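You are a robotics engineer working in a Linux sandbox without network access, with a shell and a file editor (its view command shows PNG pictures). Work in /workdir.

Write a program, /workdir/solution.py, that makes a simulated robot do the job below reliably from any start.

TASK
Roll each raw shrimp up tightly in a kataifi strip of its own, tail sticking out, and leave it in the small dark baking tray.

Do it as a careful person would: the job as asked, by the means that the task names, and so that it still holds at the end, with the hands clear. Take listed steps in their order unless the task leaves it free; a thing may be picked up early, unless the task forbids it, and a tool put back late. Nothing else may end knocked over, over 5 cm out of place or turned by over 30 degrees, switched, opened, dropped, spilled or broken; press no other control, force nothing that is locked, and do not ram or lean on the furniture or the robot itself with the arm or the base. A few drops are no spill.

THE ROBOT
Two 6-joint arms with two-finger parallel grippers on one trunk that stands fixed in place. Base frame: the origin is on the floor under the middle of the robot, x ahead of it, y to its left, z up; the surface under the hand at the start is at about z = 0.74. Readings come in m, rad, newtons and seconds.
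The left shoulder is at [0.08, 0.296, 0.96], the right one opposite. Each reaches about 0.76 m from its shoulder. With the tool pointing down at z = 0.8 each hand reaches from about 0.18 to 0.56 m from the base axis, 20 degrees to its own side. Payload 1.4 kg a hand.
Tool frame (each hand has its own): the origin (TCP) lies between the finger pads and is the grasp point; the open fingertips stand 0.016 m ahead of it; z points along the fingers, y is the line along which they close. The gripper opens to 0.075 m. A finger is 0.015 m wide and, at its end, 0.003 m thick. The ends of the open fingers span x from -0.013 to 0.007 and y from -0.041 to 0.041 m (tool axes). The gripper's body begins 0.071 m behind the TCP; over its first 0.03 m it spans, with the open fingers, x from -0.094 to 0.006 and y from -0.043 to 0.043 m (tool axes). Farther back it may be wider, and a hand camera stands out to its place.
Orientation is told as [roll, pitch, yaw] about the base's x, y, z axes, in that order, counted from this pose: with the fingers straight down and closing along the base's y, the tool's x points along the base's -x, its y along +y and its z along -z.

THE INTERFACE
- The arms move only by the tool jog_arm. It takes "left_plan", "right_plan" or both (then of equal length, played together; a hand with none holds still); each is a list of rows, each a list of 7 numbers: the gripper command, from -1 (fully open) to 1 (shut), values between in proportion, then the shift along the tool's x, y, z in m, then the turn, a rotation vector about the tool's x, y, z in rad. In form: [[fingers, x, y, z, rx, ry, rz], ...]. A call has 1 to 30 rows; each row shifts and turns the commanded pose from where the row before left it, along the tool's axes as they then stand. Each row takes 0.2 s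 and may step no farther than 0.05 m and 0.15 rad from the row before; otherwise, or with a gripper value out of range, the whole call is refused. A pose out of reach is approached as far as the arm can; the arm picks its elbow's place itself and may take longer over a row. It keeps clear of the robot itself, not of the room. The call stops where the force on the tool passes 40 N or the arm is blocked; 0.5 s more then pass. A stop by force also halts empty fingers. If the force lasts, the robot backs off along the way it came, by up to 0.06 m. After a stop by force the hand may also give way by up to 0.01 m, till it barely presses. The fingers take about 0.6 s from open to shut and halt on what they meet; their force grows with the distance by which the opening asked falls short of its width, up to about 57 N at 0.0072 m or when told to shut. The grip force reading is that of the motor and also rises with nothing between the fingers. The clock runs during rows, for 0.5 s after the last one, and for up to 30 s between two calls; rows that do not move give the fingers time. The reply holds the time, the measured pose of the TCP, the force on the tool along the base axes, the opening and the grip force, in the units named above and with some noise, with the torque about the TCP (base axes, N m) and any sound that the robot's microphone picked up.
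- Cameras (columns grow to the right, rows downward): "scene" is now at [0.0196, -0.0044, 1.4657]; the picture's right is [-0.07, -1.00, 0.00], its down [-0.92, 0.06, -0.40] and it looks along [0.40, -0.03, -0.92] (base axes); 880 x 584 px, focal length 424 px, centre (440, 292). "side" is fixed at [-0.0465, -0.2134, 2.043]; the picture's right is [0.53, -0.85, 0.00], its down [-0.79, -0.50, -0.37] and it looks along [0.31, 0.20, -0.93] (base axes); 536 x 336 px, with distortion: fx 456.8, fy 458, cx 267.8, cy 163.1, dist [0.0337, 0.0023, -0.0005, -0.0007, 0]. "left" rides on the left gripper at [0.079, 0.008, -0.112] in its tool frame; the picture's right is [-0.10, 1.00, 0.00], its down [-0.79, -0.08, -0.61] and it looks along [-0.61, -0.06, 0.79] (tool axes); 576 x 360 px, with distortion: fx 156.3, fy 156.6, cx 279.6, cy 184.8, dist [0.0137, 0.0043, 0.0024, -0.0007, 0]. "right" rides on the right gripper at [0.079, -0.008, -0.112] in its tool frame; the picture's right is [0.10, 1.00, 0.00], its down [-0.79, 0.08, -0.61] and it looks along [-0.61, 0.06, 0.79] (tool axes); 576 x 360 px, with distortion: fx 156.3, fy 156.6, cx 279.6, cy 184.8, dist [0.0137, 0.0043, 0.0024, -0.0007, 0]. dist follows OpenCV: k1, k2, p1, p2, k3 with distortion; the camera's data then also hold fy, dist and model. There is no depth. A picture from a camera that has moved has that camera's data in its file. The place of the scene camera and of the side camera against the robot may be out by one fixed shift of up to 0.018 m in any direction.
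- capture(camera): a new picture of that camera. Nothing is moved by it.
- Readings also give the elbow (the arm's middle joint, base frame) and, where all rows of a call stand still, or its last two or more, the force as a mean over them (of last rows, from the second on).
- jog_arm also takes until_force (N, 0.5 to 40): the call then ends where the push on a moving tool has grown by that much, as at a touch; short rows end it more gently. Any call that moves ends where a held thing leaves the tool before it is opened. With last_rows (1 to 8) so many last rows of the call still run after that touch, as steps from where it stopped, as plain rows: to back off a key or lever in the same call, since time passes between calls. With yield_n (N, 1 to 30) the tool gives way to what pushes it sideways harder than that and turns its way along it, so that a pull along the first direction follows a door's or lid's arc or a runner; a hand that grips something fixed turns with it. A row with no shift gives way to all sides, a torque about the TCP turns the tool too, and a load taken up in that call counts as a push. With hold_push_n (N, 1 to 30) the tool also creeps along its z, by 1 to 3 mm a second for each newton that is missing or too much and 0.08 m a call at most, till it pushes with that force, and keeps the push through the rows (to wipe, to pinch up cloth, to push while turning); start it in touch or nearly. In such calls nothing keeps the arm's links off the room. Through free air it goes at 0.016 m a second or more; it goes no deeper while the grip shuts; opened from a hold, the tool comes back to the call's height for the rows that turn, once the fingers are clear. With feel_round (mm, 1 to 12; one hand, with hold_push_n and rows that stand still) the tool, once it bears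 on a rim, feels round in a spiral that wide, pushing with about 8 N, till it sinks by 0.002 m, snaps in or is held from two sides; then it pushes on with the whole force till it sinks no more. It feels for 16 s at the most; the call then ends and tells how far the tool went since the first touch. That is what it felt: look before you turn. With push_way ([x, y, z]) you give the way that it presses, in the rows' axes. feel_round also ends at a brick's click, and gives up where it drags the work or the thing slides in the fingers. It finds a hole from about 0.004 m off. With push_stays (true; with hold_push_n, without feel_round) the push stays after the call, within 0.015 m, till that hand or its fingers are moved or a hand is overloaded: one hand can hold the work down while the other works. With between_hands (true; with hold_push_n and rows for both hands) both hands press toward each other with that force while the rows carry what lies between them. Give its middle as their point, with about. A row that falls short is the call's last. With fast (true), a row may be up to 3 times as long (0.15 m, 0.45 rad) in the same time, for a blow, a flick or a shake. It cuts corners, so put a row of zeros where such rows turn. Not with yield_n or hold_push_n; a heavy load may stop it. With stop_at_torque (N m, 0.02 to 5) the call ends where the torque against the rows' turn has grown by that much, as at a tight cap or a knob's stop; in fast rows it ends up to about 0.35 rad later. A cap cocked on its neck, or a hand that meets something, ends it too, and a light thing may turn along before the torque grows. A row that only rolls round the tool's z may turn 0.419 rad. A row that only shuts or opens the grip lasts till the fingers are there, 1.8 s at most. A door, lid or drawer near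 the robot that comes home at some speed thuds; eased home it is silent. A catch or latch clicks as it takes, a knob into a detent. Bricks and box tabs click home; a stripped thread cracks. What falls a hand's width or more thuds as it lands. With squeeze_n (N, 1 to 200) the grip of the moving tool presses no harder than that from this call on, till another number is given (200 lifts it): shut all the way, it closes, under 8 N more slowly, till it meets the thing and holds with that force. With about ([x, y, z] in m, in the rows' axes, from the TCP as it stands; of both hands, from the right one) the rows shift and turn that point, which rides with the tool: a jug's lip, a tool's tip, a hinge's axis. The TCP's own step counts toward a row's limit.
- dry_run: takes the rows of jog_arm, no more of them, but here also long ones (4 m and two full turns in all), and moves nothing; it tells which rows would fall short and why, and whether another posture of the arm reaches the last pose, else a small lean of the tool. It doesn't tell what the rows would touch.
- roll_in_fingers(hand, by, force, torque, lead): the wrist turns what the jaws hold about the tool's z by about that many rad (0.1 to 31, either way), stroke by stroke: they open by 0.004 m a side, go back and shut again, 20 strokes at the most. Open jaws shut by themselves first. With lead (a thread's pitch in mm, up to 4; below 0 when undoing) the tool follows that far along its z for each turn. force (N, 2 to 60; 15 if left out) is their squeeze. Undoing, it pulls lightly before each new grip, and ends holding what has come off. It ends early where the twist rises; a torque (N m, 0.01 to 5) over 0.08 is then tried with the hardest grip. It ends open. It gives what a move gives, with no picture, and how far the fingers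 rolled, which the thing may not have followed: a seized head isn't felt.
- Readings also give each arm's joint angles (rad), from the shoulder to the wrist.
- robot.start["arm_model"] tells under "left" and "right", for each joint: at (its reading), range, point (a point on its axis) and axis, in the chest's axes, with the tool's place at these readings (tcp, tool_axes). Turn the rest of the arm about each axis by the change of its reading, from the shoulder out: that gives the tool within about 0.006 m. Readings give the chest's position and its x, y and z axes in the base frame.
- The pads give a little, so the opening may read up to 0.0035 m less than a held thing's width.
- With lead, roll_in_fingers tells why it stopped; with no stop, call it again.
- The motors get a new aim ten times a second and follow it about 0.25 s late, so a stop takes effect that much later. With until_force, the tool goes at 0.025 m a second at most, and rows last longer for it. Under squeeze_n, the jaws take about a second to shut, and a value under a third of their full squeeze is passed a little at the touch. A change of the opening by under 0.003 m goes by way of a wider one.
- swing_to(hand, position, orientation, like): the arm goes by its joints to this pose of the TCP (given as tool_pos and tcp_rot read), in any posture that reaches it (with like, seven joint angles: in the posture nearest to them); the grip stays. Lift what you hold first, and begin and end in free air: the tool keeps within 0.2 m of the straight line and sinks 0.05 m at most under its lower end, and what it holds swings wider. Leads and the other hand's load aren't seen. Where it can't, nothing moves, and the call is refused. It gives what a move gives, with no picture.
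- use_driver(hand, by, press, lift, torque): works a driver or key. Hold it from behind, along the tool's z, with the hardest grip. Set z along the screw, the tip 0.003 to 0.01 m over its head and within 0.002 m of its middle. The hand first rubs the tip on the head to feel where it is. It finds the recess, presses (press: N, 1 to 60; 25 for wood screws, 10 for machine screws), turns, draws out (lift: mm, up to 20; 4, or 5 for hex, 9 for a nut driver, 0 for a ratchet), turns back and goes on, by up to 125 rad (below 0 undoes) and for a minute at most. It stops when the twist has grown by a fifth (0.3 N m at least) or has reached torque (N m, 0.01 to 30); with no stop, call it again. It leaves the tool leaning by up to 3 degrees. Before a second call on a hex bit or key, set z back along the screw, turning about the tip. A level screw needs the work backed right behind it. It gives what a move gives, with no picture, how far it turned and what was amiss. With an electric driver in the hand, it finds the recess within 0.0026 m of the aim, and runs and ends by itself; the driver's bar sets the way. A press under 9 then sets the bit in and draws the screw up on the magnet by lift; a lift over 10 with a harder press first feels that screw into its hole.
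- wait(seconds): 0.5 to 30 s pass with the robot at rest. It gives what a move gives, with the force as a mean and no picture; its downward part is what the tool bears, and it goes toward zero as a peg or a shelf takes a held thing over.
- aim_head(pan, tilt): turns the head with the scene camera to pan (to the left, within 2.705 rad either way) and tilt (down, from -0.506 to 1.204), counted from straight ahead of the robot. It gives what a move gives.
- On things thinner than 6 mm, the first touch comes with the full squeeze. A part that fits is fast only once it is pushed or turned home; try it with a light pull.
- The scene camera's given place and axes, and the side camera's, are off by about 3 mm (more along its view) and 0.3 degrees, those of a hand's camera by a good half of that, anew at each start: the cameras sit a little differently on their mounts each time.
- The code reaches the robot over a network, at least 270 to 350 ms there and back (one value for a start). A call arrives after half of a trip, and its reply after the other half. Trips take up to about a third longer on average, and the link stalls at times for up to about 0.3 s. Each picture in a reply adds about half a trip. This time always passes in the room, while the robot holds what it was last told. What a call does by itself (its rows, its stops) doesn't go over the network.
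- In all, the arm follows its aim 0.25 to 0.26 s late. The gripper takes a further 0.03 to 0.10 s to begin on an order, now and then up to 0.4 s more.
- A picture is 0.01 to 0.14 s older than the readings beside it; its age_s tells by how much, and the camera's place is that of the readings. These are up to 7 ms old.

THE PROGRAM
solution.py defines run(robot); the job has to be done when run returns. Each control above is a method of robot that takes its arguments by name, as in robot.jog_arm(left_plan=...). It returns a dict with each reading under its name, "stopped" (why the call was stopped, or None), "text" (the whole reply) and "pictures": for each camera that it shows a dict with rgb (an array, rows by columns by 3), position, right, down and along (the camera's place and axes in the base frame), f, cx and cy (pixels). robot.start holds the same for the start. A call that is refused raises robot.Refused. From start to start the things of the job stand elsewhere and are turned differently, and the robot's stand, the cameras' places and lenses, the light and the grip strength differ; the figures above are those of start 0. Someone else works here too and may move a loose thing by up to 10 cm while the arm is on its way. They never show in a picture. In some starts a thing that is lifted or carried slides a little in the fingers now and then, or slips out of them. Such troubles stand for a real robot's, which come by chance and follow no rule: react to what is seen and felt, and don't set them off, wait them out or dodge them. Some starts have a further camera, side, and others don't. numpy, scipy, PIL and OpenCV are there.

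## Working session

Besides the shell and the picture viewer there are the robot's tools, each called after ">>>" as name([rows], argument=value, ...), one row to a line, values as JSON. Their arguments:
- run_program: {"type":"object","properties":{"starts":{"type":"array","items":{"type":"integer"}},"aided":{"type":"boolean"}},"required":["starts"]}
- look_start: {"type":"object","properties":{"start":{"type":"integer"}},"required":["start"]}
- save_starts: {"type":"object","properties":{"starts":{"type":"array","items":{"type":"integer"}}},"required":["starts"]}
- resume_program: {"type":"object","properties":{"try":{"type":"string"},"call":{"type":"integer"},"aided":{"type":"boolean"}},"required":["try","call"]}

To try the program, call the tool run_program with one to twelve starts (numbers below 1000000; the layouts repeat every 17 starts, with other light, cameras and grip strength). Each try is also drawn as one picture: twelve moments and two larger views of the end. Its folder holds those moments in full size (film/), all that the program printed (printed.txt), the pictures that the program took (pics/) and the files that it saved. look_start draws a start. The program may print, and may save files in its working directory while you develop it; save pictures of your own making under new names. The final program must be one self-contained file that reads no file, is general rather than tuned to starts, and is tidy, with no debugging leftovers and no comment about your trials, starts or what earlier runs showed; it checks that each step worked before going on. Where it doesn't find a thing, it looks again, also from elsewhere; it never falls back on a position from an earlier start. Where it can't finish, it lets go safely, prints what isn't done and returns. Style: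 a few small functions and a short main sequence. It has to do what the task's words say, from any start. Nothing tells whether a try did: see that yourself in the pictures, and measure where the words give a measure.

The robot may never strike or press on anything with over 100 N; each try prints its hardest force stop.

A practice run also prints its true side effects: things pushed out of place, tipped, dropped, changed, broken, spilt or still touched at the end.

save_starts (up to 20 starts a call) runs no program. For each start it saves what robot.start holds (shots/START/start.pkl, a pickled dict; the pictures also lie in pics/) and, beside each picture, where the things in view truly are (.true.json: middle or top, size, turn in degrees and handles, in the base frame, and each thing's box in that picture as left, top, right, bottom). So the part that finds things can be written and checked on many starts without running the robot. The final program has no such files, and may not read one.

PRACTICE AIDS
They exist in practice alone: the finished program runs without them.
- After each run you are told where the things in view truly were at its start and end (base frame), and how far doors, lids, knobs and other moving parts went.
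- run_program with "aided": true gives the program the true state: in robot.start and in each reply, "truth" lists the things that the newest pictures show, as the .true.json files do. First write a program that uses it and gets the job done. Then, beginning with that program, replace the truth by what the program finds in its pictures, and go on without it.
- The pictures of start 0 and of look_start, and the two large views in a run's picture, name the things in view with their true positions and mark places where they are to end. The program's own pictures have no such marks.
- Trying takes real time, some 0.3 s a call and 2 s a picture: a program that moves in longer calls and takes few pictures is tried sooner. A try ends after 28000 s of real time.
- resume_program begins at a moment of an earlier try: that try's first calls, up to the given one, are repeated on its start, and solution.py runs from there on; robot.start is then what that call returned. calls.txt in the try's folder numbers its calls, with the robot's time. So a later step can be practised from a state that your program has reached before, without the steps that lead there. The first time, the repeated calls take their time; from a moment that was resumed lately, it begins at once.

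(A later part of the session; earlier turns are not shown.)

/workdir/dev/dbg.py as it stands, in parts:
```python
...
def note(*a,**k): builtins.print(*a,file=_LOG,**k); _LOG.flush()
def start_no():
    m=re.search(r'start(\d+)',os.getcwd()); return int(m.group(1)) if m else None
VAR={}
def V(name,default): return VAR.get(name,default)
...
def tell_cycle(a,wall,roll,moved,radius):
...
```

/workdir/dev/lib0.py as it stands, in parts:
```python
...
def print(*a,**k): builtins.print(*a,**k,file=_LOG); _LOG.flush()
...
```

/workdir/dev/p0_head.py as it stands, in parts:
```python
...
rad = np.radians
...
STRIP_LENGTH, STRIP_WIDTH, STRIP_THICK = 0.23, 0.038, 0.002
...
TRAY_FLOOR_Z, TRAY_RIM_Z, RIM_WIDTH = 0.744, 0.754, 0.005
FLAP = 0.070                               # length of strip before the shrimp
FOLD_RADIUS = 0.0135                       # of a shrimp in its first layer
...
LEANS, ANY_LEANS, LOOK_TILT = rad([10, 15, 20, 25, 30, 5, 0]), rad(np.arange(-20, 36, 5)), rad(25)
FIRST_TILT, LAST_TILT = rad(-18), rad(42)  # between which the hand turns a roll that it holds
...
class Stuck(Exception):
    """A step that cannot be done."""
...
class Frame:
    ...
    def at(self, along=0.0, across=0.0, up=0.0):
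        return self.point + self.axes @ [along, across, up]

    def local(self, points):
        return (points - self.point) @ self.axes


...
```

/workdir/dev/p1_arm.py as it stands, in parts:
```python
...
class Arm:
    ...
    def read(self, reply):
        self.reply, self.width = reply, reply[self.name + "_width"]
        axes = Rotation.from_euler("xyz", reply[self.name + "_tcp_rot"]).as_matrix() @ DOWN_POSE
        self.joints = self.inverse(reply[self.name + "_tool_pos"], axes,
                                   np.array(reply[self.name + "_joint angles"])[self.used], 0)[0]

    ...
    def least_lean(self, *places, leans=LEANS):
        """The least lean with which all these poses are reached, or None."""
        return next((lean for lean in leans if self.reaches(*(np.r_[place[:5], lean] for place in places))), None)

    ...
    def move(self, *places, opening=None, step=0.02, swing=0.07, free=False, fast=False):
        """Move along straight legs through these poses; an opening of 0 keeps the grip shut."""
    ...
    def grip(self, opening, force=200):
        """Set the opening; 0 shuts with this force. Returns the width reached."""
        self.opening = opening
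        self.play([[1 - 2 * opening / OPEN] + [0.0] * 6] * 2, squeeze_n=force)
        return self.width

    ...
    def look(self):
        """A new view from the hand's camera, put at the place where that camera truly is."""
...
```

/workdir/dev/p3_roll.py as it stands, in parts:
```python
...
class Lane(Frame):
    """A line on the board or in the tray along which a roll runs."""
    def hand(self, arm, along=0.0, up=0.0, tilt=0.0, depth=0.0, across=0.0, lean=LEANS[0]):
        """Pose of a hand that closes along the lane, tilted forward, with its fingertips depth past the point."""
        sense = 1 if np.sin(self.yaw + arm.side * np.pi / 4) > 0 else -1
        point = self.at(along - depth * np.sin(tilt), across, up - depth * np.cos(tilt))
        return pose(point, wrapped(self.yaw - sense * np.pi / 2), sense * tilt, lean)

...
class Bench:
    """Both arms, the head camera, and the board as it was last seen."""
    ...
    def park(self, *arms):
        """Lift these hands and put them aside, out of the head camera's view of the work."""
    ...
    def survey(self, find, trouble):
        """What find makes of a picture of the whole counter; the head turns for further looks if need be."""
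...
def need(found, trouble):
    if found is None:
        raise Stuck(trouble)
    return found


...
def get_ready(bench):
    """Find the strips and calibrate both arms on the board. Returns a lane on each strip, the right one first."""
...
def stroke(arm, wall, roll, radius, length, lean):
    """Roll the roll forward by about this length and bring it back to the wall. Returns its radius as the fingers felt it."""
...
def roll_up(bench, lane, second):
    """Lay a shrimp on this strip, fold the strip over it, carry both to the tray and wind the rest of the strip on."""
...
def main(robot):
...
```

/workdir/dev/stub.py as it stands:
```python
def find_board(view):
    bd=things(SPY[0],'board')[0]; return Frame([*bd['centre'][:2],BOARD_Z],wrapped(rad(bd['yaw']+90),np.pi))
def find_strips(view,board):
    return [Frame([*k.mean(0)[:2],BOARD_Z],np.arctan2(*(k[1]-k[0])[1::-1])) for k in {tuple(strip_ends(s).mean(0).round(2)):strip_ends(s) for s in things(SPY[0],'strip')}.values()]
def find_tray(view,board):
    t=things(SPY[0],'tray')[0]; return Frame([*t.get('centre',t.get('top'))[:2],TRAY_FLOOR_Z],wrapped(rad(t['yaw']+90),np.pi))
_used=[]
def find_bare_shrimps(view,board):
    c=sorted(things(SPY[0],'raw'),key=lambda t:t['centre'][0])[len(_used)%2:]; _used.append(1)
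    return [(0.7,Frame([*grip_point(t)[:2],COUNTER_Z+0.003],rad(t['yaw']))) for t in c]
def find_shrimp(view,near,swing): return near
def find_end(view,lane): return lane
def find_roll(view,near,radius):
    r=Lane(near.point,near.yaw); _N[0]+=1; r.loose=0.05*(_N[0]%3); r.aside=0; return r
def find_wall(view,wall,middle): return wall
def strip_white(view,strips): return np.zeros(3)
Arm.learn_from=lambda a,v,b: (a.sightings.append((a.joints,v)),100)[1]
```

```bash
cd /workdir; cat dev/p3_roll.py
```

```text
# ---------------------------------------------------------------- getting ready

class Lane(Frame):
    """A line on the board or in the tray along which a roll runs."""

    def hand(self, arm, along=0.0, up=0.0, tilt=0.0, depth=0.0, across=0.0, lean=LEANS[0]):
        """Pose of a hand that closes along the lane, tilted forward, with its fingertips depth past the point."""
        sense = 1 if np.sin(self.yaw + arm.side * np.pi / 4) > 0 else -1
        point = self.at(along - depth * np.sin(tilt), across, up - depth * np.cos(tilt))
        return pose(point, wrapped(self.yaw - sense * np.pi / 2), sense * tilt, lean)

    def back_finger(self, arm, along, up, tilt, opening, lean=LEANS[0]):
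        """The same, told by the tip of the finger that trails."""
        return self.hand(arm, along + opening / 2 * np.cos(tilt), up - opening / 2 * np.sin(tilt), tilt, lean=lean)


class Bench:
    """Both arms, the head camera, and the board as it was last seen."""

    def __init__(self, robot):
        self.robot, self.board = robot, None
        self.left, self.right = Arm(robot, "left"), Arm(robot, "right")

    def park(self, *arms):
        """Lift these hands and put them aside, out of the head camera's view of the work."""
        for arm in arms:
            beside = arm.side * self.board.point[1] + 0.34 if self.board else 0
            aside = pose([0.31, arm.side * max(0.30, beside), 0.98], 0)
            if arm.place[2] < BOARD_Z + 0.05:
                arm.move(raised(arm.place, 0.04), free=True)
            if not np.allclose(arm.place, aside, atol=0.02):
                arm.travel(aside)

    def other(self, arm):
        return self.right if arm is self.left else self.left

    def survey(self, find, trouble):
        """What find makes of a picture of the whole counter; the head turns for further looks if need be."""
        self.park(self.right, self.left)
        for pan, tilt in HEAD_TURNS:
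            self.robot.aim_head(pan=pan, tilt=tilt)
            view = View(self.robot.capture(camera="scene")["pictures"]["scene"])
            board = find_board(view)
            self.board = board or self.board
            if found := board and find(view, board):
                return found
        raise Stuck(trouble)


def need(found, trouble):
    if found is None:
        raise Stuck(trouble)
    return found


def calibrate(arm, board, strips):
    """Learn the arm's errors from close views of the board's outline and a touch on it. False if too little fits."""
    arm.error[:], arm.sightings, fitting = 0, [], 0
    for up, tilt, least in ((0.11, 0, 0), (0.05, 20, 15), (0.05, -35, 0), (0.04, 0, 0)):
        for lean in rad(np.arange(least, 40, 5)):
            point = board.at(0, arm.side * (0.135 - 0.076 * np.cos(lean) - 0.128 * np.sin(lean)))
            point[0] = max(board.point[0] - 0.115, np.clip(board.point[0], 0.30, 0.36)) - 0.1 * np.sin(rad(min(tilt, 0)))
            place = Lane(point, board.yaw).hand(arm, 0, up, rad(tilt), lean=lean)
            if arm.reaches(place):
                arm.travel(place, 0.02)
                fitting += arm.learn_from(arm.look(), board)
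                break
    arm.white = strip_white(arm.sightings[0][1], strips)
    spot = Lane(board.at(np.clip(0.37 - board.point[0], -0.09, 0.04)), board.yaw).hand(arm)
    spot[5] = need(arm.least_lean(spot), "the board is out of reach")
    arm.move(raised(spot, 0.04), free=True)
    too_high = arm.feel(spot) - BOARD_Z
    arm.error[8] -= too_high
    arm.place[2] -= too_high
    note('cal', arm.name, fitting, np.degrees(arm.error[:6]).round(1), (arm.error[6:9] * 1000).round(1), 'high %.1f' % (1000 * too_high), arm.white.round(2)) #DBG
    return fitting > 200 and abs(too_high) < 0.012


def get_ready(bench):
    """Find the strips and calibrate both arms on the board. Returns a lane on each strip, the right one first."""
    def both_strips(view, board):
        return strips if len(strips := find_strips(view, board)) == 2 else None

    strips = bench.survey(both_strips, "the two strips are not to be seen")
    for _ in range(3):
        board, good = bench.board, True
        for arm in (bench.left, bench.right):
            good &= calibrate(arm, board, strips)
            bench.park(arm)
        strips = bench.survey(both_strips, "the two strips are not to be seen")
        if good and np.abs(board_corners(board) - board_corners(bench.board)).max() < 0.006:
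            break
    else:
        raise Stuck("the hands' cameras do not agree with the board")
    lanes = [Lane(strip.at(-STRIP_LENGTH / 2), strip.yaw) for strip in strips]
    if not all(plan_fold(bench, lane, 0.005) for lane in lanes):
        lanes = [Lane(strip.at(STRIP_LENGTH / 2), strip.yaw + np.pi) for strip in strips]
    return sorted(lanes, key=lambda lane: lane.point[1])


# ---------------------------------------------------------------- laying a shrimp on its strip

def on_board(point):
    return point[2] > BOARD_Z - 0.005


def grasp_pose(arm, shrimp, leans):
    """The most upright pose across this shrimp that the arm reaches, or None."""
    choices = [(flip, tilt, lean) for flip in (0, np.pi) for tilt in rad(np.arange(-40, 41, 10)) for lean in leans]
    for flip, tilt, lean in sorted(choices, key=lambda choice: 1.5 * abs(choice[1]) + abs(choice[2] - LEANS[0])):
        place = pose(shrimp.point, wrapped(shrimp.yaw + flip), tilt, lean)
        if arm.reaches(place, raised(place, 0.07)):
            return place


def pick_shrimp(arm, shrimp, leans, swing, opening):
    """Look closely at the shrimp and lift it. Returns the hand's lean and the shrimp's heading against it, or None."""
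    for _ in range(4):
        if (place := grasp_pose(arm, shrimp, leans)) is None:
            return None
        arm.travel(raised(place, 0.06), OPEN)
        expected, shrimp = shrimp, find_shrimp(arm.look(), shrimp, swing)
        if shrimp is None:
            return None
        if np.linalg.norm(expected.local(shrimp.point)[:2]) < 0.015 and np.cos(shrimp.yaw - expected.yaw) > 0.9:
            break
    if (place := grasp_pose(arm, shrimp, leans)) is None:
        return None
    arm.move(raised(place, 0.035), opening=opening, free=True)
    if on_board(place):
        place[2] = BOARD_Z + STRIP_THICK / 2
        arm.move(raised(place, arm.corner(place) + 0.015), free=True)
    else:
        place[2] = arm.feel(place)
    note('pick', arm.name, np.degrees(place[3:]).round(), 'floor %.1f' % (1000 * (place[2] - shrimp.point[2])), end=' ') #DBG
    if place[2] < shrimp.point[2] + 0.013:
        arm.move(raised(place, max(GRIP_HEIGHT, arm.corner(place) + 0.002)), step=0.005)
        arm.grip(0, GENTLE)
        note('z%.1f w%.1f' % (1000 * (arm.true_place(arm.joints)[2] - place[2]), 1000 * arm.width), end=' ') #DBG
    arm.move(raised(place, 0.07), step=0.015)
    note('w%.1f' % (1000 * arm.width)) #DBG
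    return (place[5], shrimp.yaw - place[3]) if arm.holds() else None


def put_shrimp(arm, place):
    """Let the held shrimp go just over the surface under this pose. False if it was lost on the way."""
    place = raised(place, GRIP_HEIGHT + 0.0035)
    arm.travel(raised(place, 0.045))
    if not arm.holds():
        return False
    arm.move(raised(place, 0.012), free=True)
    arm.move(place, step=0.004)
    tell_put(arm, place) #DBG
    let_go(arm, raised(place, 0.025), raised(place, 0.05), opening=OPEN)
    tell_put(arm, place, '\n') #DBG
    return True


def let_go(arm, *places, opening):
    """Open a little, draw the fingers off what they held, then open wide on the way to the last pose."""
    narrow = arm.width + 0.008
    arm.grip(narrow)
    arm.move(*places, opening=[narrow, opening], step=[0.008, 0.02], swing=0.14, free=True)


def spare_spot(arm, layer, board, lean):
    """A pose on bare wood in which one arm can leave a shrimp for the other, or for another grip."""
    for across in (0.0, 0.115):
        for along in np.arange(-0.06, 0.07, 0.02):
            place = pose(board.at(along, across), board.yaw, 0, lean)
            if place[0] > 0.33 and arm.reaches(place) and layer.least_lean(place):
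                return place
    raise Stuck("no spot on the board is within reach")


def overhang_of(board, lane):
    return -board.local(lane.point)[0] - BOARD_SIZE[0] / 2


def well_laid(lane, shrimp):
    along, across, _ = lane.local(shrimp.point)
    return abs(along - V('flap', FLAP)) < 0.005 and abs(across) < 0.007 and abs(np.cos(shrimp.yaw - lane.yaw)) < 0.14


def lay_shrimp(bench, lane, shrimp=None):
    """Lay a shrimp across the strip, a flap's length from its end. Returns the lane and the shrimp as they then lie."""
    def across_strip(arm, lean):
        place = lane.hand(arm, V('flap', FLAP), STRIP_THICK, lean=lean)
        return place if arm.reaches(place, raised(place, 0.06)) else None

    missed = []
    for attempt in range(12):
        layer, least = need(next(((arm, lean) for lean in LEANS[:5] for arm in (bench.left, bench.right)
                                  if across_strip(arm, lean) is not None), None), "the strip is out of reach")
        swing = 45 if shrimp else 180
        if shrimp is None:
            shrimps = bench.survey(find_bare_shrimps, "no shrimp is to be seen")
            shrimp = max(shrimps, key=lambda one: one[0] + 0.15 * on_board(one[1].point)
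                         - 0.06 * sum(np.linalg.norm(one[1].point - spot) < 0.03 for spot in missed))[1]
        arm, leans = (layer, LEANS[LEANS >= least]) if on_board(shrimp.point) else (bench.left, ANY_LEANS)
        bench.park(bench.other(arm))
        missed.append(shrimp.point)
        grip, shrimp = pick_shrimp(arm, shrimp, leans, swing, (0.038, 0.032)[attempt % 2]), None
        if grip is None:
            continue
        (lean, twist), place = grip, across_strip(arm, grip[0])
        if not (on_strip := place is not None):
            place = spare_spot(arm, layer, bench.board, lean)
        if not put_shrimp(arm, place):
            continue
        view = arm.look()
        shrimp = find_shrimp(view, Frame(place[:3], place[3] + twist), 45)
        if on_strip:
            lane = find_end(view, lane) or lane
            tell(arm, lane, 'laid %s' % (shrimp and (lane.local(shrimp.point)[:2] * 1000).round())) #DBG
            if shrimp and well_laid(lane, shrimp):
                return lane, shrimp
    raise Stuck("the shrimp will not lie across its strip")


# ---------------------------------------------------------------- folding the flap over it

def scoop_end(arm, lane, overhang, tilt, lean):
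    """Pinch the end that overhangs the board from below. Returns how far along the strip it is held."""
    edge, opening = overhang - 0.005, 0.02 / np.sin(-tilt)
    finger = partial(lane.back_finger, arm, tilt=tilt, lean=lean)
    arm.move(finger(-0.007, 0.01, opening=opening), opening=opening, free=True)
    arm.move(*[finger(along, up, opening=opening) for along, up in ((-0.007, -0.008), (edge, -0.008), (edge, 0.005))], step=0.004)
    widths = np.linspace(opening, 0, 8)
    arm.move(*[finger(edge, 0.005 + 0.1 * (opening - width), opening=width) for width in widths], opening=widths)
    return edge


def pinch_end(arm, lane, tilt, lean):
    """Pinch up the end that lies flat on the board. Returns how far along the strip it is held."""
    opening = 0.022
    finger = partial(lane.back_finger, arm, tilt=tilt, lean=lean)
    arm.move(finger(-0.008, 0.02, opening=opening), opening=opening, free=True)
    floor = arm.feel(finger(-0.008, 0.0, opening=opening)) - lane.point[2]
    note('pinch floor %.1f' % (1000 * floor)) #DBG
    widths = np.linspace(opening, 0.002, 8)
    arm.move(*[finger(0.014 - width, floor + 0.0075 * np.sin(lean), opening=width) for width in widths], opening=widths)
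    return 0.011


def flap_path(arm, lane, held, tilts, along, lean, slant=0.0):
    """Poses that carry the pinched end up and over the shrimp, which lies this far along the strip, and at this slant."""
    radius, path = SHRIMP_RADIUS + STRIP_THICK / 2, []
    for angle in rad(np.arange(25, V('wrap', 206), 10)):
        free = along - held - radius * angle - 0.002
        ahead = along - radius * np.sin(angle) - free * np.cos(angle)
        path.append(lane.hand(arm, ahead, radius * (1 - np.cos(angle)) + free * np.sin(angle) + 0.003,
                              np.interp(angle, rad([45, 175]), tilts), 0, slant * (ahead - held), lean))
    return path


def plan_fold(bench, lane, margin=0.0):
    """The arm, first and last tilt, and lean with which the strip's end can be taken and folded over, or None."""
    arms = (bench.right, bench.left) if bench.board.local(lane.point)[1] < 0 else (bench.left, bench.right)
    for first in rad([-40, -35, -30] if overhang_of(bench.board, lane) > 0.008 else [-5]):
        for lean, arm in product(np.sort(LEANS)[1:], arms):
            if arm.reaches(lane.hand(arm, 0.005 - margin, 0, first, lean=lean), lane.hand(arm, 0.01, 0.05, first, lean=lean)):
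                for last in rad(np.arange(V('foldtilt', 40), -11, -10)):
                    if arm.reaches(*flap_path(arm, lane, 0.01, (first, last), FLAP, lean)[::-3]):
                        return arm, (first, last), lean


def fold_flap(bench, lane, shrimp):
    """Fold the strip's end over the shrimp. Returns a lane that starts under the shrimp, or None if that has moved."""
    arm, (tilt, last), lean = need(plan_fold(bench, lane) or plan_fold(bench, lane, -0.01), "the strip's end is out of reach")
    bench.park(bench.other(arm))
    along, slant = lane.local(shrimp.point)[0], wrapped(shrimp.yaw - lane.yaw - np.pi / 2, np.pi)
    for _ in range(3):
        arm.travel(lane.hand(arm, 0.01, 0.05, tilt, lean=lean), OPEN)
        view = arm.look()
        lane = need(find_end(view, lane), "the strip's end is not to be seen")
        seen = find_shrimp(view, shrimp, 30)
        if seen is None or np.linalg.norm(shrimp.local(seen.point)[:2]) > 0.02:
            return None
        overhang = overhang_of(bench.board, lane)
        held = scoop_end(arm, lane, overhang, tilt, lean) if tilt < rad(-10) else pinch_end(arm, lane, tilt, lean)
        tell(arm, lane, 'held %s %d %d over%.0f' % (arm.name, np.degrees(tilt), np.degrees(lean), 1000 * overhang)) #DBG
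        arm.move(*flap_path(arm, lane, held, (tilt, last), along, lean, slant), step=0.008, swing=0.1)
        tell(arm, lane, 'wrapped %d' % np.degrees(last)) #DBG
        arm.grip(0.012)
        roll = Lane(lane.at(along), lane.yaw + slant)
        arm.move(arm.place + np.r_[lane.axes @ [0.01 + 0.02 * np.sin(last), 0, 0.022], 0, 0, 0], roll.hand(arm, 0, 0.06, lean=lean),
                 opening=[0.012, OPEN], step=[0.008, 0.02], swing=0.12, free=True)
        tell(arm, lane, 'folded') #DBG
        side_view(arm, roll, 'fold') #DBG
        if roll := find_roll(arm.look(), roll, FOLD_RADIUS):
            return roll
    raise Stuck("the strip's end cannot be folded over the shrimp")


# ---------------------------------------------------------------- carrying and winding

def pinch_sleeve(hand, arm, tilt):
    """Push the slack out of the fold from behind, then close on the shrimp in it. Returns the roll's radius, or None."""
    def finger(along, up, opening):
        return hand(along + opening / 2 * np.cos(tilt), up - opening / 2 * np.sin(tilt), tilt)

    low = max(FOLD_RADIUS - V('depth', CARRY_DEPTH) + FOLD_RADIUS * np.sin(tilt), 0.005)
    arm.move(finger(-0.024, 0.045, 0.056), opening=0.056, free=True)
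    arm.move(finger(-0.024, low + 0.006, 0.056), finger(-0.022, low, 0.056), finger(-0.011, low, 0.048), finger(-0.011, low, 0.033),
             opening=[0.056, 0.056, 0.048, 0.033], step=[0.008, 0.003, 0.003, 0.003])
    return arm.width / 2 + 0.001 if arm.grip(0, GENTLE) > 0.02 else None


def carry_legs(arm, roll, goal, along, aside, tilts, lean):
    """Poses that lift a roll till its loose end hangs, that begin to lay this end out, and that bring the roll down."""
    start, end = partial(roll.hand, arm, lean=lean), partial(goal.hand, arm, lean=lean)
    loose = STRIP_LENGTH - FLAP
    return ([start(-0.035, 0, tilts[0]), start(-0.035, 0.06, tilts[0]), start(0.02, 0.05, tilts[0]), start(0.03, loose + 0.025, tilts[0])],
            [end(along + loose + 0.03, loose + 0.04, tilts[1], across=aside)],
            [end(along + 0.055, 0.045, tilts[2], across=aside / 4), end(along + 0.014, 0.025, tilts[2]), end(along, 0.013, tilts[2])])


def plan_carry(arm, roll, goal, along, last_tilts):
    """The tilts for the three legs and the lean with which the arm can carry this roll, or None."""
    for lean in LEANS:
        tilts = [next((tilt for tilt in rad(choices) if arm.reaches(*carry_legs(arm, roll, goal, along, 0, [tilt] * 3, lean)[leg])), None)
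                 for leg, choices in enumerate((V("pinch", [-15, -10, -5]), [0, -20, 20, -35], last_tilts))]
        if None not in tilts:
            return tilts, lean


def carry_roll(arm, roll, goal, along, aside, last_tilts):
    """Take the folded shrimp by its sleeve and set it down so far along the goal lane, its loose end so far aside."""
    tilts, lean = need(plan_carry(arm, roll, goal, along, last_tilts), "the roll cannot be carried within reach")
    behind = carry_legs(arm, roll, goal, along, aside, tilts, lean)[0][0]
    arm.travel(raised(behind, 0.06), 0.004)
    roll.point[2] = arm.feel(behind)
    note('carry', arm.name, np.degrees([*tilts, lean]).round(), 'floor %.1f' % (1000 * (roll.point[2] - BOARD_Z))) #DBG
    arm.move(raised(behind, 0.045))
    for _ in range(4):
        arm.move(roll.hand(arm, 0, 0.06, tilts[0], lean=lean), opening=OPEN, free=True)
        roll = need(find_roll(arm.look(), roll, FOLD_RADIUS), "the folded shrimp is not to be seen")
        lifting, hanging, laying = carry_legs(arm, roll, goal, along, aside, tilts, lean)
        radius = pinch_sleeve(partial(roll.hand, arm, lean=lean), arm, tilts[0])
        tell(arm, roll, 'pinched') #DBG
        if radius and arm.move(*lifting[2:]) and arm.holds():
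            break
        arm.grip(0.04)
    else:
        raise Stuck("the folded shrimp cannot be lifted")
    arm.travel(*hanging)
    arm.move(*laying[:2], free=True, step=[0.014, 0.01])
    tell(arm, goal, 'over') #DBG
    if not arm.holds():
        raise Stuck("the folded shrimp slipped out of the fingers")
    hand = partial(goal.hand, arm, tilt=tilts[2], lean=lean)
    arm.move(hand(along + 0.003, radius + 0.006, depth=CARRY_DEPTH), hand(along, radius + 0.001, depth=CARRY_DEPTH), step=0.004)
    tell(arm, goal, 'down') #DBG
    let_go(arm, hand(along, radius, depth=-0.022), hand(along, radius, depth=-0.035), opening=0.06)
    tell(arm, goal, 'left') #DBG
    side_view(arm, Lane(goal.at(along), goal.yaw), 'left') #DBG


def hand_over(bench, roll):
    """Turn the roll with the left hand so that it lies across the board within reach of the right one."""
    left, right, board = bench.left, bench.right, bench.board
    yaw, tilts = wrapped(roll.yaw + np.pi / 2), [-10, 5, 20]
    for back in (0.02, 0.05, 0.08, -0.01, -0.04):
        goal = Lane(board.at(max(-0.06, 0.33 - board.point[0])) - back * heading(yaw), yaw)
        if plan_carry(left, roll, goal, 0.0, tilts) and right.least_lean(goal.hand(right, -0.035, 0, rad(-5)), leans=LEANS[:3]):
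            bench.park(right)
            carry_roll(left, roll, goal, 0.0, 0.0, tilts)
            return goal
    raise Stuck("no place on the board is within reach of both hands")


def prepare_wall(bench, roll, head_side, end):
    """Choose a side wall of the tray, near one of its ends, and look and feel for it from close by.

    The wall suits the way the hand will hold this roll. Returns the lane from it, and how far across the tray's middle is."""
    arm, tray = bench.right, bench.survey(find_tray, "the tray is not to be seen")
    yaw = tray.yaw + np.pi / 2 * np.sign(np.sin(roll.yaw - roll.hand(arm)[3]))
    tail_out = head_side * end * np.sin(tray.yaw - yaw) < 0
    room = TRAY_INSIDE[0] / 2 - 0.012 - (GRIP_TO_TAIL if tail_out else GRIP_TO_HEAD + 0.012)
    wall = Lane(tray.at(max(end * room, NEAREST_LANE - tray.point[0])) - heading(yaw) * TRAY_INSIDE[1] / 2, yaw)
    spot, middle = wall.hand(arm, 0.04), wall.local(tray.point)[1]
    spot[5] = need(arm.least_lean(spot, raised(spot, 0.06)), "the tray is out of reach")
    arm.travel(raised(spot, 0.04), 0.004)
    wall.point[2] = arm.feel(spot)
    note('tray floor %.1f' % (1000 * (wall.point[2] - TRAY_FLOOR_Z))) #DBG
    arm.move(raised(spot, 0.03), wall.hand(arm, FOLD_RADIUS, FOLD_RADIUS, LOOK_TILT, -0.035, lean=spot[5]), opening=0.06, free=True)
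    wall = need(find_wall(arm.look(), wall, middle), "the tray's wall is not to be seen")
    arm.move(raised(arm.place, 0.03))
    return wall, middle


def ride_over(arm, roll, radius, first, lean):
    """Roll forward under the leading fingertip, from this angle off the top, till both fingers can close on the roll.

    Returns how far the roll has run."""
    angles = np.linspace(first, np.pi / 2 + FIRST_TILT, 9)
    runs = radius * (angles - first)
    outs = radius + np.interp(angles, [max(first, 0) + rad(20), angles[-1]], [-V('press', 0.002), 0.0035])
    widths = np.maximum(2 * radius * np.sin(angles - FIRST_TILT) + 0.004, 0.012)

    def finger(angle, run, out, width):
        return roll.back_finger(arm, run + out * np.sin(angle), radius + out * np.cos(angle), FIRST_TILT, -width - 0.003, lean)

    arm.move(raised(finger(first, 0, radius + 0.006, widths[0]), 0.012), opening=widths[0], swing=0.14, free=True)
    arm.move(finger(first, 0, radius + 0.004, widths[0]), *map(finger, angles, runs, outs, widths), opening=[widths[0], *widths], step=0.005)
    return runs[-1]


def stroke(arm, wall, roll, radius, length, lean):
    """Roll the roll forward by about this length and bring it back to the wall. Returns its radius as the fingers felt it."""
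    turning = length / radius - np.pi / 2
    first = np.clip(LAST_TILT - turning, rad(-55), rad(30))
    last = np.clip(turning + first, rad(20), LAST_TILT)
    hand, across = partial(roll.hand, arm, lean=lean), wall.local(roll.point)[1]
    back = partial(wall.hand, arm, across=across - np.clip(0.3 * across, -0.004, 0.004), lean=lean)
    run = ride_over(arm, roll, radius, first, lean)
    tell(arm, roll, '  rode %.0f' % (1000 * run)) #DBG
    if arm.grip(0, GENTLE) < 0.02:
        note('MISSED %.0f' % (1000 * arm.width)) #DBG
        let_go(arm, hand(run, radius, FIRST_TILT, -0.022), back(radius, radius, LOOK_TILT, -0.035), opening=0.06)
        return radius
    radius, tilts = arm.width / 2 + 0.001, np.linspace(FIRST_TILT, last, 8)
    rolling = [hand(run + radius * (tilt - FIRST_TILT), radius + up, tilt, -0.001) for tilt, up in zip(tilts, np.linspace(0, 0.002, 8))]
    along = radius + V('gap', WALL_GAP)
    arm.move(*rolling[1:], raised(rolling[-1], 0.004), back(along, radius + 0.006, last, -0.001), back(along, radius + 0.0015, last, -0.001),
             step=0.006, swing=0.2)
    tell(arm, wall, '  back') #DBG
    let_go(arm, back(along, radius, last, -0.022), back(along, radius, LOOK_TILT, -0.035), opening=0.06)
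    return radius


def wind(arm, wall, middle):
    """Roll forward and draw back to the wall, which keeps the roll from unwinding, until no strip is left."""
    radius, across, least, idle = FOLD_RADIUS, 0.0, STRIP_LENGTH, 0
    lean = need(arm.least_lean(wall.hand(arm, 0.0, 0.02, FIRST_TILT), wall.hand(arm, 0.015, 0.013, LAST_TILT),
                               wall.hand(arm, 0.06, 0.013, LAST_TILT), leans=np.sort(LEANS)), "the tray is out of reach")
    note('lean %.0f' % np.degrees(lean)) #DBG
    arm.move(wall.hand(arm, radius, radius, LOOK_TILT, -0.035, lean=lean), opening=0.06, free=True)
    for _ in range(V('cycles', 20)):
        view = arm.look()
        seen = find_wall(view, wall, middle) or wall
        moved = wall.local(seen.point)[0] #DBG
        wall = Lane(seen.point, wall.yaw + 0.5 * (seen.yaw - wall.yaw))
        roll = need(find_roll(view, Lane(wall.at(radius, across), wall.yaw), radius), "the roll is not to be seen in the tray")
        tell_cycle(arm, wall, roll, moved, radius) #DBG
        least, idle = roll.loose, (idle + 1 if roll.loose > least - 0.006 else 0)
        if roll.loose < (0.025 if idle < 2 else 0.032):
            return
        along, across, _ = wall.local(roll.point)
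        roll = Lane(wall.at(max(along + 0.003, radius), across), wall.yaw)
        radius = stroke(arm, wall, roll, radius, least - 0.006 + 0.008 * idle * (least > 0.032), lean)
    raise Stuck("the strip does not wind up")


def roll_up(bench, lane, second):
    """Lay a shrimp on this strip, fold the strip over it, carry both to the tray and wind the rest of the strip on."""
    for _ in range(4):
        lane, shrimp = lay_shrimp(bench, lane)
        if roll := fold_flap(bench, lane, shrimp):
            break
    else:
        raise Stuck("the shrimp does not stay on its strip")
    if second:
        roll = hand_over(bench, roll)
    head_side = np.sign(np.sin(shrimp.yaw - lane.yaw))
    wall, middle = prepare_wall(bench, roll, head_side, 1 if second else -1)
    carry_roll(bench.right, roll, wall, FOLD_RADIUS + WALL_GAP, -head_side * V('aside', 0.01), [42, 35])
    wind(bench.right, wall, middle)
    end_view(bench.right, wall) #DBG


def main(robot):
    bench = Bench(robot)
    try:
        for second, lane in enumerate(get_ready(bench)):
            if second not in V('rolls', (0, 1)): continue #DBG
            roll_up(bench, lane, second)
    except Stuck as reason:
        print("Not done:", reason)
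        note("STUCK", reason) #DBG
    for arm in (bench.right, bench.left):
        arm.grip(0.05)
        bench.park(arm)
    bench.survey(find_tray, '') #DBG
```

```bash
cd /workdir; cat dev/dbg.py dev/v3.py dev/b.sh dev/brief.py; ls dev runs | head -120
```

```text
import pickle, builtins, os, re
np.set_printoptions(precision=4, suppress=True, linewidth=200)
_LOG=open('log.txt','w'); _N=[0]
def note(*a,**k): builtins.print(*a,file=_LOG,**k); _LOG.flush()
def start_no():
    m=re.search(r'start(\d+)',os.getcwd()); return int(m.group(1)) if m else None
VAR={}
def V(name,default): return VAR.get(name,default)
class Spy:
    def __init__(s,r): s.r=r; s.start=r.start; s.Refused=r.Refused; s.truth=r.start.get('truth'); s.t=0; s.fake=getattr(r,'is_fake',None) is True if type(r).__name__=='Fake' else False
    def __getattr__(s,n):
        def f(**k):
            rep=getattr(s.r,n)(**k)
            if rep.get('truth') is not None: s.truth=rep['truth']
            s.t=rep.get('time_s',s.t); return rep
        return f
def things(robot,name):
    t=robot.truth or []; t=t['things'] if isinstance(t,dict) else t
    return [x for x in t if name in x['name'] and ('centre' in x or 'top' in x)]
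def run(robot):
    try: SPY[0]=Spy(robot); main(SPY[0])
    except Exception:
        import traceback; note(traceback.format_exc()); builtins.print('EXC')
def keep(robot,tag,view,near=None,got=None,**more):
    if robot.fake: return
    _N[0]+=1; d=dict(view.__dict__); d['rgb']=view.rgb.astype(np.uint8)
    pickle.dump(dict(view=d,truth=robot.truth,near=near and (near.point,near.yaw),got=got,t=robot.t,**more),open('d%03d_%s.pkl'%(_N[0],tag),'wb'))
def grip_point(t): return np.array(t['centre'])+0.021*heading(rad(t['yaw']))
def strip_ends(t): c=np.array(t['own_corners']); return np.array([c[:2].mean(0),c[2:].mean(0)])
WAY=[1]
def roll_now(robot,ln):
    t=min(things(robot,'raw'),key=lambda t:np.linalg.norm(grip_point(t)-ln.at(0.03))); c=grip_point(t)
    k=min((strip_ends(s)[::WAY[0]] for s in things(robot,'strip')),key=lambda k:np.linalg.norm(k[0]-c))
    return ln.local(c),wrapped(rad(t['yaw'])-ln.yaw),t['tilt'],ln.local(k)
def tell(a,ln,tag):
    if a.robot.fake or not a.robot.truth: return note(tag)
    tip=ln.local(a.true_place(a.joints)[:3])*1000
    try: c,y,t,k=roll_now(a.robot,ln)
    except Exception: return note(tag,'?')
    c=c*1000; k=k*1000; d=k[0]-c
    note('%s w%.0f tip%.0f,%.0f s%.0f,%.0f,%.0f y%d a%.0f r%.0f o%.0f L%.0f,%.0f,%.0f'%(tag,a.width*1000,tip[0],tip[2],*c,np.degrees(wrapped(y-np.pi/2,np.pi)),np.degrees(np.arctan2(-d[0],-d[2]))%360,np.hypot(d[0],d[2]),d[1],k[1,0]-c[0],k[1,1]-c[1],k[1,2]))
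def tell_cycle(a,wall,roll,moved,radius):
    s=wall.local(roll.point)*1000; head='c w%+.0f s%.0f,%.0f l%.0f,%.0f r%.1f'%(1000*moved,s[0],s[1],1000*roll.loose,1000*roll.aside,1000*radius)
    if a.robot.fake or not a.robot.truth: return note(head)
    try:
        t=min(things(a.robot,'raw'),key=lambda t:np.linalg.norm(grip_point(t)-roll.point)); h=heading(rad(t['yaw'])); c=grip_point(t)
        k=min((strip_ends(s)[::WAY[0]] for s in things(a.robot,'strip')),key=lambda k:np.linalg.norm(k[0]-c)); d=(k[0]-c)@wall.axes; e=(k[1]-c)@wall.axes
        tr=things(a.robot,'tray')[0]; tray=Frame(tr.get('centre',tr.get('top')),wrapped(rad(tr['yaw']+90),np.pi))
        note(head,'T g%.0f z%.0f a%.0f L%.0f,%.0f i%.0f o%.0f y%.0f'%(85-1000*abs(tray.local(c)[1]),1000*(c[2]-0.744),np.degrees(np.arctan2(-d[0],-d[2]))%360,1000*e[0],1000*(k[1,2]-0.744),1000*(k[0]-c)@h,1000*(k[1]-c)@h,np.degrees(np.arcsin(h@wall.axes[:,0]))))
    except Exception as x: note(head,'?')
def pic(a,tag,at):
    v=a.look(); _N[0]+=1; c=v.pixels(at).round().astype(int); im=v.rgb[max(0,c[1]-45):c[1]+45,c[0]-50:c[0]+50]
    if a.robot.fake or not im.size: return
    im=cv2.resize(im,(300,270),interpolation=cv2.INTER_CUBIC).clip(0,255).astype(np.uint8)
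    cv2.putText(im,'%s %s'%(start_no(),tag),(3,14),0,0.5,(0,255,0)); cv2.imwrite('snap%03d.png'%_N[0],im[...,::-1])
def end_view(a,wall):
    a.move(raised(a.place,0.01)); lean=a.least_lean(wall.hand(a,0.015,0.05),leans=rad([35,30,25,20,10]))
    if lean:
        a.move(wall.hand(a,0.015,0.05,lean=lean),opening=0.07,free=True); pic(a,'end',wall.at(0.015,0,0.015))
    note('t%.0f'%a.robot.t)
_feel=Arm.feel
Arm.feel=lambda a,p: (a.move(p),p[2])[1] if a.robot.fake else _feel(a,p)
SPY=[None]
def _dump(tag,f):
    def g(view,*a,**k):
        r=f(view,*a,**k); near=a[0] if a else None
        keep(SPY[0],tag,view,near,None,way=WAY[0],args=[x for x in a[1:]],arm='',found=(r.point,r.yaw) if isinstance(r,Frame) else None)
        if r is None: note('NONE',tag,_N[0])
        return r
    return g
find_shrimp=_dump('shrimp',find_shrimp); find_end=_dump('end',find_end); find_roll=_dump('roll',find_roll); find_wall=_dump('wall',find_wall); find_board=_dump('scene',find_board)
_ready=get_ready
def get_ready(b):
    l=_ready(b); WAY[0]=1 if np.cos(l[0].yaw)>0 else -1; note('way',WAY[0],'t%.0f'%b.robot.t); return l
def tell_put(a,place,end=' | '):
    if a.robot.fake or not a.robot.truth: return
    try:
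        tip=a.true_place(a.joints)[:3]; t=min(things(a.robot,'raw'),key=lambda t:np.linalg.norm(grip_point(t)-tip)); c=grip_point(t)
        k=min((strip_ends(s) for s in things(a.robot,'strip')),key=lambda k:np.linalg.norm(k.mean(0)-tip))
        note('z%.1f F%.0f s%.0f,%.0f,%.1f n%.0f'%(1000*(tip[2]-place[2]),a.reply[a.name+'_wrist_force'][2],*(1000*(c-tip)[:2]),1000*(c[2]-0.762),1000*np.linalg.norm(k[1]-k[0])),end=end)
    except Exception: note('?',end=end)
def side_view(a,ln,tag):
    if not V('views',0): return
    here,op=a.place,a.opening; lean=a.least_lean(ln.hand(a,0.0,0.06),leans=rad([45,40,35,30,25,20]))
    if lean:
        a.move(raised(here,0.015),ln.hand(a,0.0,0.06,lean=lean),opening=0.075,swing=0.14); pic(a,tag,ln.at(0,0,0.015)); a.move(raised(here,0.015),here,opening=op,swing=0.14)
_i=[0,4,5,8,10,3,1,2,6,7,11,12].index((start_no() or 0)%17) if start_no() is not None else 0; VAR.update(rolls=(0,),flap=[0.066,0.072][_i%2],wrap=[206,186,216][_i%3],cycles=9,views=1); note(VAR)
cd /workdir/dev; cat p0_head.py p1_arm.py $(ls p2_*.py 2>/dev/null) p3_roll.py dbg.py $(echo $1 | tr , ' ') > ../solution.py; shift; [ -n "$1" ] && python3 fake.py "$@"
import re,sys,glob,numpy as np
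def slack(L,A): return 230-L-np.interp(A,[0,360,720,1080],[0,72,157,255])
for run in sorted(glob.glob('/workdir/runs/'+sys.argv[1]+'_start'+(sys.argv[2] if sys.argv[2:] else '*'))):
    out=[]; A=None; L0=None
    for l in open(run+'/log.txt'):
        if l.startswith('{'): out.append(re.sub(r"[{}' ]|rolls.: \(0,\),|, .cycles.*","",l.strip()))
        m=re.search(r'^(wrapped|folded|pinched|over|left).* w(\d+) tip(-?\d+),(-?\d+) s(-?\d+),(-?\d+),(-?\d+) y(-?\d+) a(\d+) r(\d+) o(-?\d+) L(-?\d+)',l)
        if m: out.append('%s%s a%s r%s L%s'%(m[1][:2],m[2] if m[1]=='pinched' else '',m[9],m[10],m[12])); A=int(m[9]); L0=int(m[12])
        m=re.search(r'^c w(\S+) s(-?\d+),(-?\d+) l(-?\d+).* r(\S+) T g(\d+) z(\d+) a(\d+) L(-?\d+),(-?\d+) i(-?\d+) o(-?\d+) y(-?\d+)',l)
        if m and A is not None:
            a,L=int(m[8]),int(m[9]); A=A+((a-A+60)%360-60); out.append('[%s%s L%d/%s g%s k%.0f o%s]'%('w'+m[1]+' ' if abs(int(m[1]))>3 else '',A,L,m[4],m[6],slack(L,A),m[12]))
        elif l.startswith('c '): out.append('['+l.strip()+']')
        if re.match(r'STUCK|MISSED|NONE|STOP|Trace',l): out.append(re.sub(r'stopped in row|\(\w+ hand\):|; the comm.*','',l.strip())[:60])
        if l.startswith('pick'): out.append('p' if not l.strip().endswith('w0.0') else 'p0(%s)'%l.split()[-2])
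    print(run.split('start')[-1],' '.join(out))
dev:
an1.py
an2.py
an3.py
an4.py
an5.py
b.sh
brief.py
cal1.py
cal2.py
cal3.py
cal4.py
cal5.py
cam.py
common.py
dbg.py
ds.py
empty.py
fake.py
fit.py
flip.py
helix.py
inc.py
lay.py
lg.sh
lib0.py
mont.py
old
old2
old3
p0_head.py
p1_arm.py
p2_see.py
p3_roll.py
probe.py
reach.py
reach2.py
reach3.py
see.sh
stub.py
t_hand.py
t_sc2.py
t_scene.py
t_wall.py
t_wall2.py
tab.py
top.py
v1.py
v2.py
v3.py
variant.txt
x1.py
x2.py

runs:
002_start4
003_start4
004_start1
005_start4
006_start12
007_start12
008_start12
009_start12
010_start0
010_start13
010_start15
011_start1
011_start13
011_start15
012_start0
012_start10
012_start13
012_start15
012_start2
012_start7
013_start10
013_start13
013_start15
013_start2
013_start7
014_start12
014_start13
014_start15
014_start4
015_start0
015_start11
015_start12
015_start13
015_start14
015_start15
015_start3
015_start4
016_start12
017_start12
018_start12
019_start12
020_start12
021_start12
022_start11
022_start12
022_start15
022_start28
022_start29
022_start32
022_start46
022_start63
023_start12
024_start12
025_start12
026_start12
027_start12
028_start12
028_start15
028_start29
028_start32
028_start46
028_start49
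028_start63
028_start66
029_start22
```

```bash
cd /workdir; python3 dev/brief.py 038; for s in 18 25 29; do echo == $s; grep -n -A6 '^lean' runs/038_start$s/log.txt | head -20; done; ls runs | sed 's/.*start//' | sort -n | uniq | tr '\n' ' '
```

```text
17 flap:0.066,wrap:206 p wr a261 r18 L164 fo a259 r19 L165 pi25 a283 r14 L160 ov a336 r13 L148 le a312 r14 L153 [w-8 312 L153/162 g19 k15 o-14] [484 L118/122 g19 k11 o-2] [650 L73/72 g20 k17 o6] [826 L24/29 g21 k20 o1] [899 L0/18 g22 k24 o2]
18 flap:0.066,wrap:206 NONE shrimp 5 p p p wr a219 r26 L154 fo a259 r23 L164 pi25 a291 r17 L159 ov a340 r16 L143 le a288 r18 L154 [w-4 288 L154/163 g17 k18 o-12] MISSED 0 NONE roll 26 STUCK the roll is not to be seen in the tray
19 flap:0.072,wrap:186 p0(w0.0) p p wr a232 r31 L155 fo a281 r25 L155 pi26 a290 r24 L150 ov a329 r23 L136 le a288 r22 L145 [287 L144/156 g16 k29 o-36] [w-10 425 L106/113 g26 k37 o-10] [638 L49/52 g20 k43 o-7] [w+11 757 L7/20 g22 k56 o-5]
20 flap:0.072,wrap:216 p wr a272 r25 L156 fo a274 r24 L157 pi27 a289 r19 L155 ov a330 r19 L147 le a300 r19 L152 [w-8 300 L152/157 g15 k18 o9] [461 L111/116 g25 k23 o23] [580 L78/80 g18 k28 o19] [736 L41/46 g16 k28 o25] [812 L12/17 g23 k36 o22]
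21 flap:0.072,wrap:186 p p wr a249 r26 L157 fo a252 r24 L158 pi27 a253 r17 L158 ov a298 r17 L142 le a272 r18 L142 [w-5 272 L142/156 g15 k34 o-6] [w+5 442 L96/107 g25 k43 o-0] [532 L74/89 g18 k43 o4] [657 L42/51 g19 k46 o1] [803 L12/22 g24 k38 o4]
22 flap:0.066,wrap:216 p p STOP right  10  the held thing left the tool wr a111 r58 L163 fo a82 r64 L164 NONE roll 12 STOP right  10  the held thing left the tool wr a229 r20 L166 fo a237 r20 L165 pi25 a222 r16 L162 ov a273 r17 L147 le a251 r19 L155 [251 L155/166 g15 k25 o-1] [407 L109/113 g21 k38 o-3] [w-8 573 L64/72 g24 k44 o6] [771 L11/19 g23 k48 o6]
23 flap:0.066,wrap:216 p p wr a240 r24 L158 fo a255 r26 L160 pi26 a284 r23 L153 ov a324 r18 L137 le a298 r18 L147 [w-5 298 L147/150 g16 k23 o-1] [497 L100/106 g22 k26 o8] [642 L60/60 g20 k31 o10] [795 L11/16 g24 k42 o4]
24 flap:0.072,wrap:206 p p wr a239 r27 L155 fo a273 r26 L156 pi25 a294 r24 L150 ov a330 r23 L139 le a281 r23 L146 [w-10 281 L146/149 g19 k28 o14] [421 L109/113 g26 k35 o28] [516 L83/89 g21 k38 o22] [639 L51/54 g18 k41 o25] [781 L14/15 g26 k42 o27]
25 flap:0.072,wrap:206 p p wr a259 r22 L159 fo a266 r21 L160 pi27 a283 r16 L159 ov a311 r18 L148 le a280 r20 L152 [280 L152/157 g15 k22 o2] [439 L114/118 g23 k25 o3] [596 L74/75 g19 k28 o10] [685 L50/55 g16 k31 o9] MISSED 0 NONE roll 26 STUCK the roll is not to be seen in the tray
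27 flap:0.066,wrap:186 p p wr a229 r24 L161 fo a240 r24 L162 pi27 a243 r16 L157 ov a295 r17 L147 le a280 r20 L154 [280 L154/159 g16 k20 o6] [427 L114/119 g23 k28 o20] [570 L75/78 g19 k33 o11] [757 L27/27 g28 k36 o17] [810 L9/18 g23 k40 o20]
28 flap:0.066,wrap:186 p0(w0.0) p p wr a226 r31 L159 fo a266 r27 L160 pi27 a294 r20 L156 ov a330 r13 L137 le a296 r17 L148 [296 L148/155 g16 k23 o13] [w+5 464 L107/117 g19 k26 o19] [w+4 619 L66/71 g19 k31 o11] [779 L20/26 g23 k37 o11] [818 L6/20 g22 k40 o10]
29 flap:0.072,wrap:216 p wr a259 r19 L153 fo a271 r22 L168 pi26 a295 r24 L158 ov a340 r19 L138 le a294 r18 L149 [w-5 294 L149/156 g17 k22 o-2] MISSED 0 NONE roll 18 STUCK the roll is not to be seen in the tray
== 18
23:lean 0
24-c w-4 s10,4 l163,-12 r13.5 T g17 z12 a288 L154,12 i10 o-12 y-1
25-  rode 30 w30 tip29,13 s56,-2,15 y-5 a278 r19 o9 L117,-7,4
26-MISSED 0
27-NONE roll 26
28-STUCK the roll is not to be seen in the tray
== 25
20:lean 0
21-c w-3 s11,-7 l157,8 r13.5 T g15 z13 a280 L152,13 i0 o2 y2
22-  rode 30 w31 tip32,14 s40,3,15 y3 a47 r12 o-2 L122,-1,13
23-  back w25 tip18,14 s34,2,18 y5 a92 r13 o-1 L113,-5,8
24-c w+1 s16,0 l118,2 r13.6 T g23 z15 a79 L114,8 i1 o3 y-0
25-  rode 30 w31 tip32,14 s43,1,13 y3 a204 r16 o1 L85,-5,8
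26-  back w28 tip20,16 s33,2,14 y7 a264 r15 o1 L69,-3,8
== 29
17:lean 0
18-c w-5 s9,8 l156,-11 r13.5 T g17 z12 a294 L149,8 i9 o-2 y-1
19-  rode 30 w31 tip27,13 s44,-20,15 y-9 a295 r16 o6 L100,3,12
20-MISSED 0
21-NONE roll 18
22-STUCK the roll is not to be seen in the tray
0 1 2 3 4 5 6 7 8 9 10 11 12 13 14 15 16 17 18 19 20 21 22 23 24 25 26 27 28 29 32 40 41 46 49 63 66 
```

```bash
cd /workdir/dev; python3 - <<'E'
import re
p=open('p3_roll.py').read()
p=p.replace("first = np.clip(LAST_TILT - turning, rad(-55), rad(30))","first = np.clip(LAST_TILT - turning, rad(V('first', -20)), rad(30))")
old=p[p.index("def wind(arm, wall, middle):"):p.index("def roll_up(")]
new='''def look_in_tray(arm, wall, middle, across, radius, lean):
    """The lane from the wall and the roll as they now lie. The roll is sought at the wall first, then farther out."""
    for along, back in ((radius, 0.035), (0.05, 0.055), (0.09, 0.055), (radius, 0.065)):
        arm.move(wall.hand(arm, along, radius, LOOK_TILT, -back, across, lean), opening=0.06, free=True)
        view = arm.look()
        seen = find_wall(view, wall, middle) or wall
        Lane.moved = wall.local(seen.point)[0] #DBG
        wall = Lane(seen.point, wall.yaw + 0.5 * (seen.yaw - wall.yaw))
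        if roll := find_roll(view, Lane(wall.at(along, across), wall.yaw), radius):
            return wall, roll
    raise Stuck("the roll is not to be seen in the tray")


def wind(arm, wall, middle):
    """Roll forward and draw back to the wall, which keeps the roll from unwinding, until no strip is left."""
    radius, across, least, idle = FOLD_RADIUS, 0.0, STRIP_LENGTH, 0
    lean = need(arm.least_lean(wall.hand(arm, 0.0, 0.02, FIRST_TILT), wall.hand(arm, 0.015, 0.013, LAST_TILT),
                               wall.hand(arm, 0.06, 0.013, LAST_TILT), leans=np.sort(LEANS)), "the tray is out of reach")
    note('lean %.0f' % np.degrees(lean)) #DBG
    for _ in range(V('cycles', 20)):
        wall, roll = look_in_tray(arm, wall, middle, across, radius, lean)
        tell_cycle(arm, wall, roll, Lane.moved, radius) #DBG
        least, idle = roll.loose, (idle + 1 if roll.loose > least - 0.006 else 0)
        if roll.loose < (0.025 if idle < 2 else 0.032):
            return
        along, across, _ = wall.local(roll.point)
        roll = Lane(wall.at(max(along + 0.003, radius), across), wall.yaw)
        radius = stroke(arm, wall, roll, radius, least - 0.006 + 0.008 * idle * (least > 0.032), lean)
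    raise Stuck("the strip does not wind up")


'''
p=p.replace(old,new)
p=p.replace("V('aside', 0.01)","V('aside', 0.015)")
old=p[p.index("def main(robot):"):]
new='''def main(robot):
    bench = Bench(robot)
    try:
        for second, lane in enumerate(get_ready(bench)):
            if second not in V('rolls', (0, 1)): continue #DBG
            try:
                roll_up(bench, lane, second)
            except Stuck as reason:
                print("Not done:", reason)
                note("STUCK", reason) #DBG
                for arm in (bench.right, bench.left):
                    arm.grip(0.05)
    except Stuck as reason:
        print("Not done:", reason)
        note("STUCK", reason) #DBG
    bench.park(bench.right, bench.left)
    bench.survey(find_tray, '') #DBG
'''
p=p.replace(old,new)
open('p3_roll.py','w').write(p)
h=open('p0_head.py').read().replace("FLAP = 0.070 ","FLAP = 0.066 ")
open('p0_head.py','w').write(h)
open('v3.py','w').write("_i=(start_no() or 0); VAR.update(first=[-15,-25][_i%2],press=[0.002,0.0035][_i//2%2],cycles=11); note(VAR)\n")
E
sh b.sh v3.py,stub.py 0 12 2>&1 | tail -5; sh b.sh v3.py
```

```text
== 0 time 307 way -1 t48|held R -5 5 over-215|wrapped 40|c R [-5 0 42 10]|held L -5 5 over-215|wrapped 40|c L [ -5 -20 -10 10]|c R [-5 0 42 15]  
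== 12 time 311 way 1 t47|held R -40 5 over15|wrapped 10|c R [-15  0 42 10]|held L -40 5 over16|wrapped 29|c L [-15  0 -10 10]|c R [-15  0 42 15]  
```

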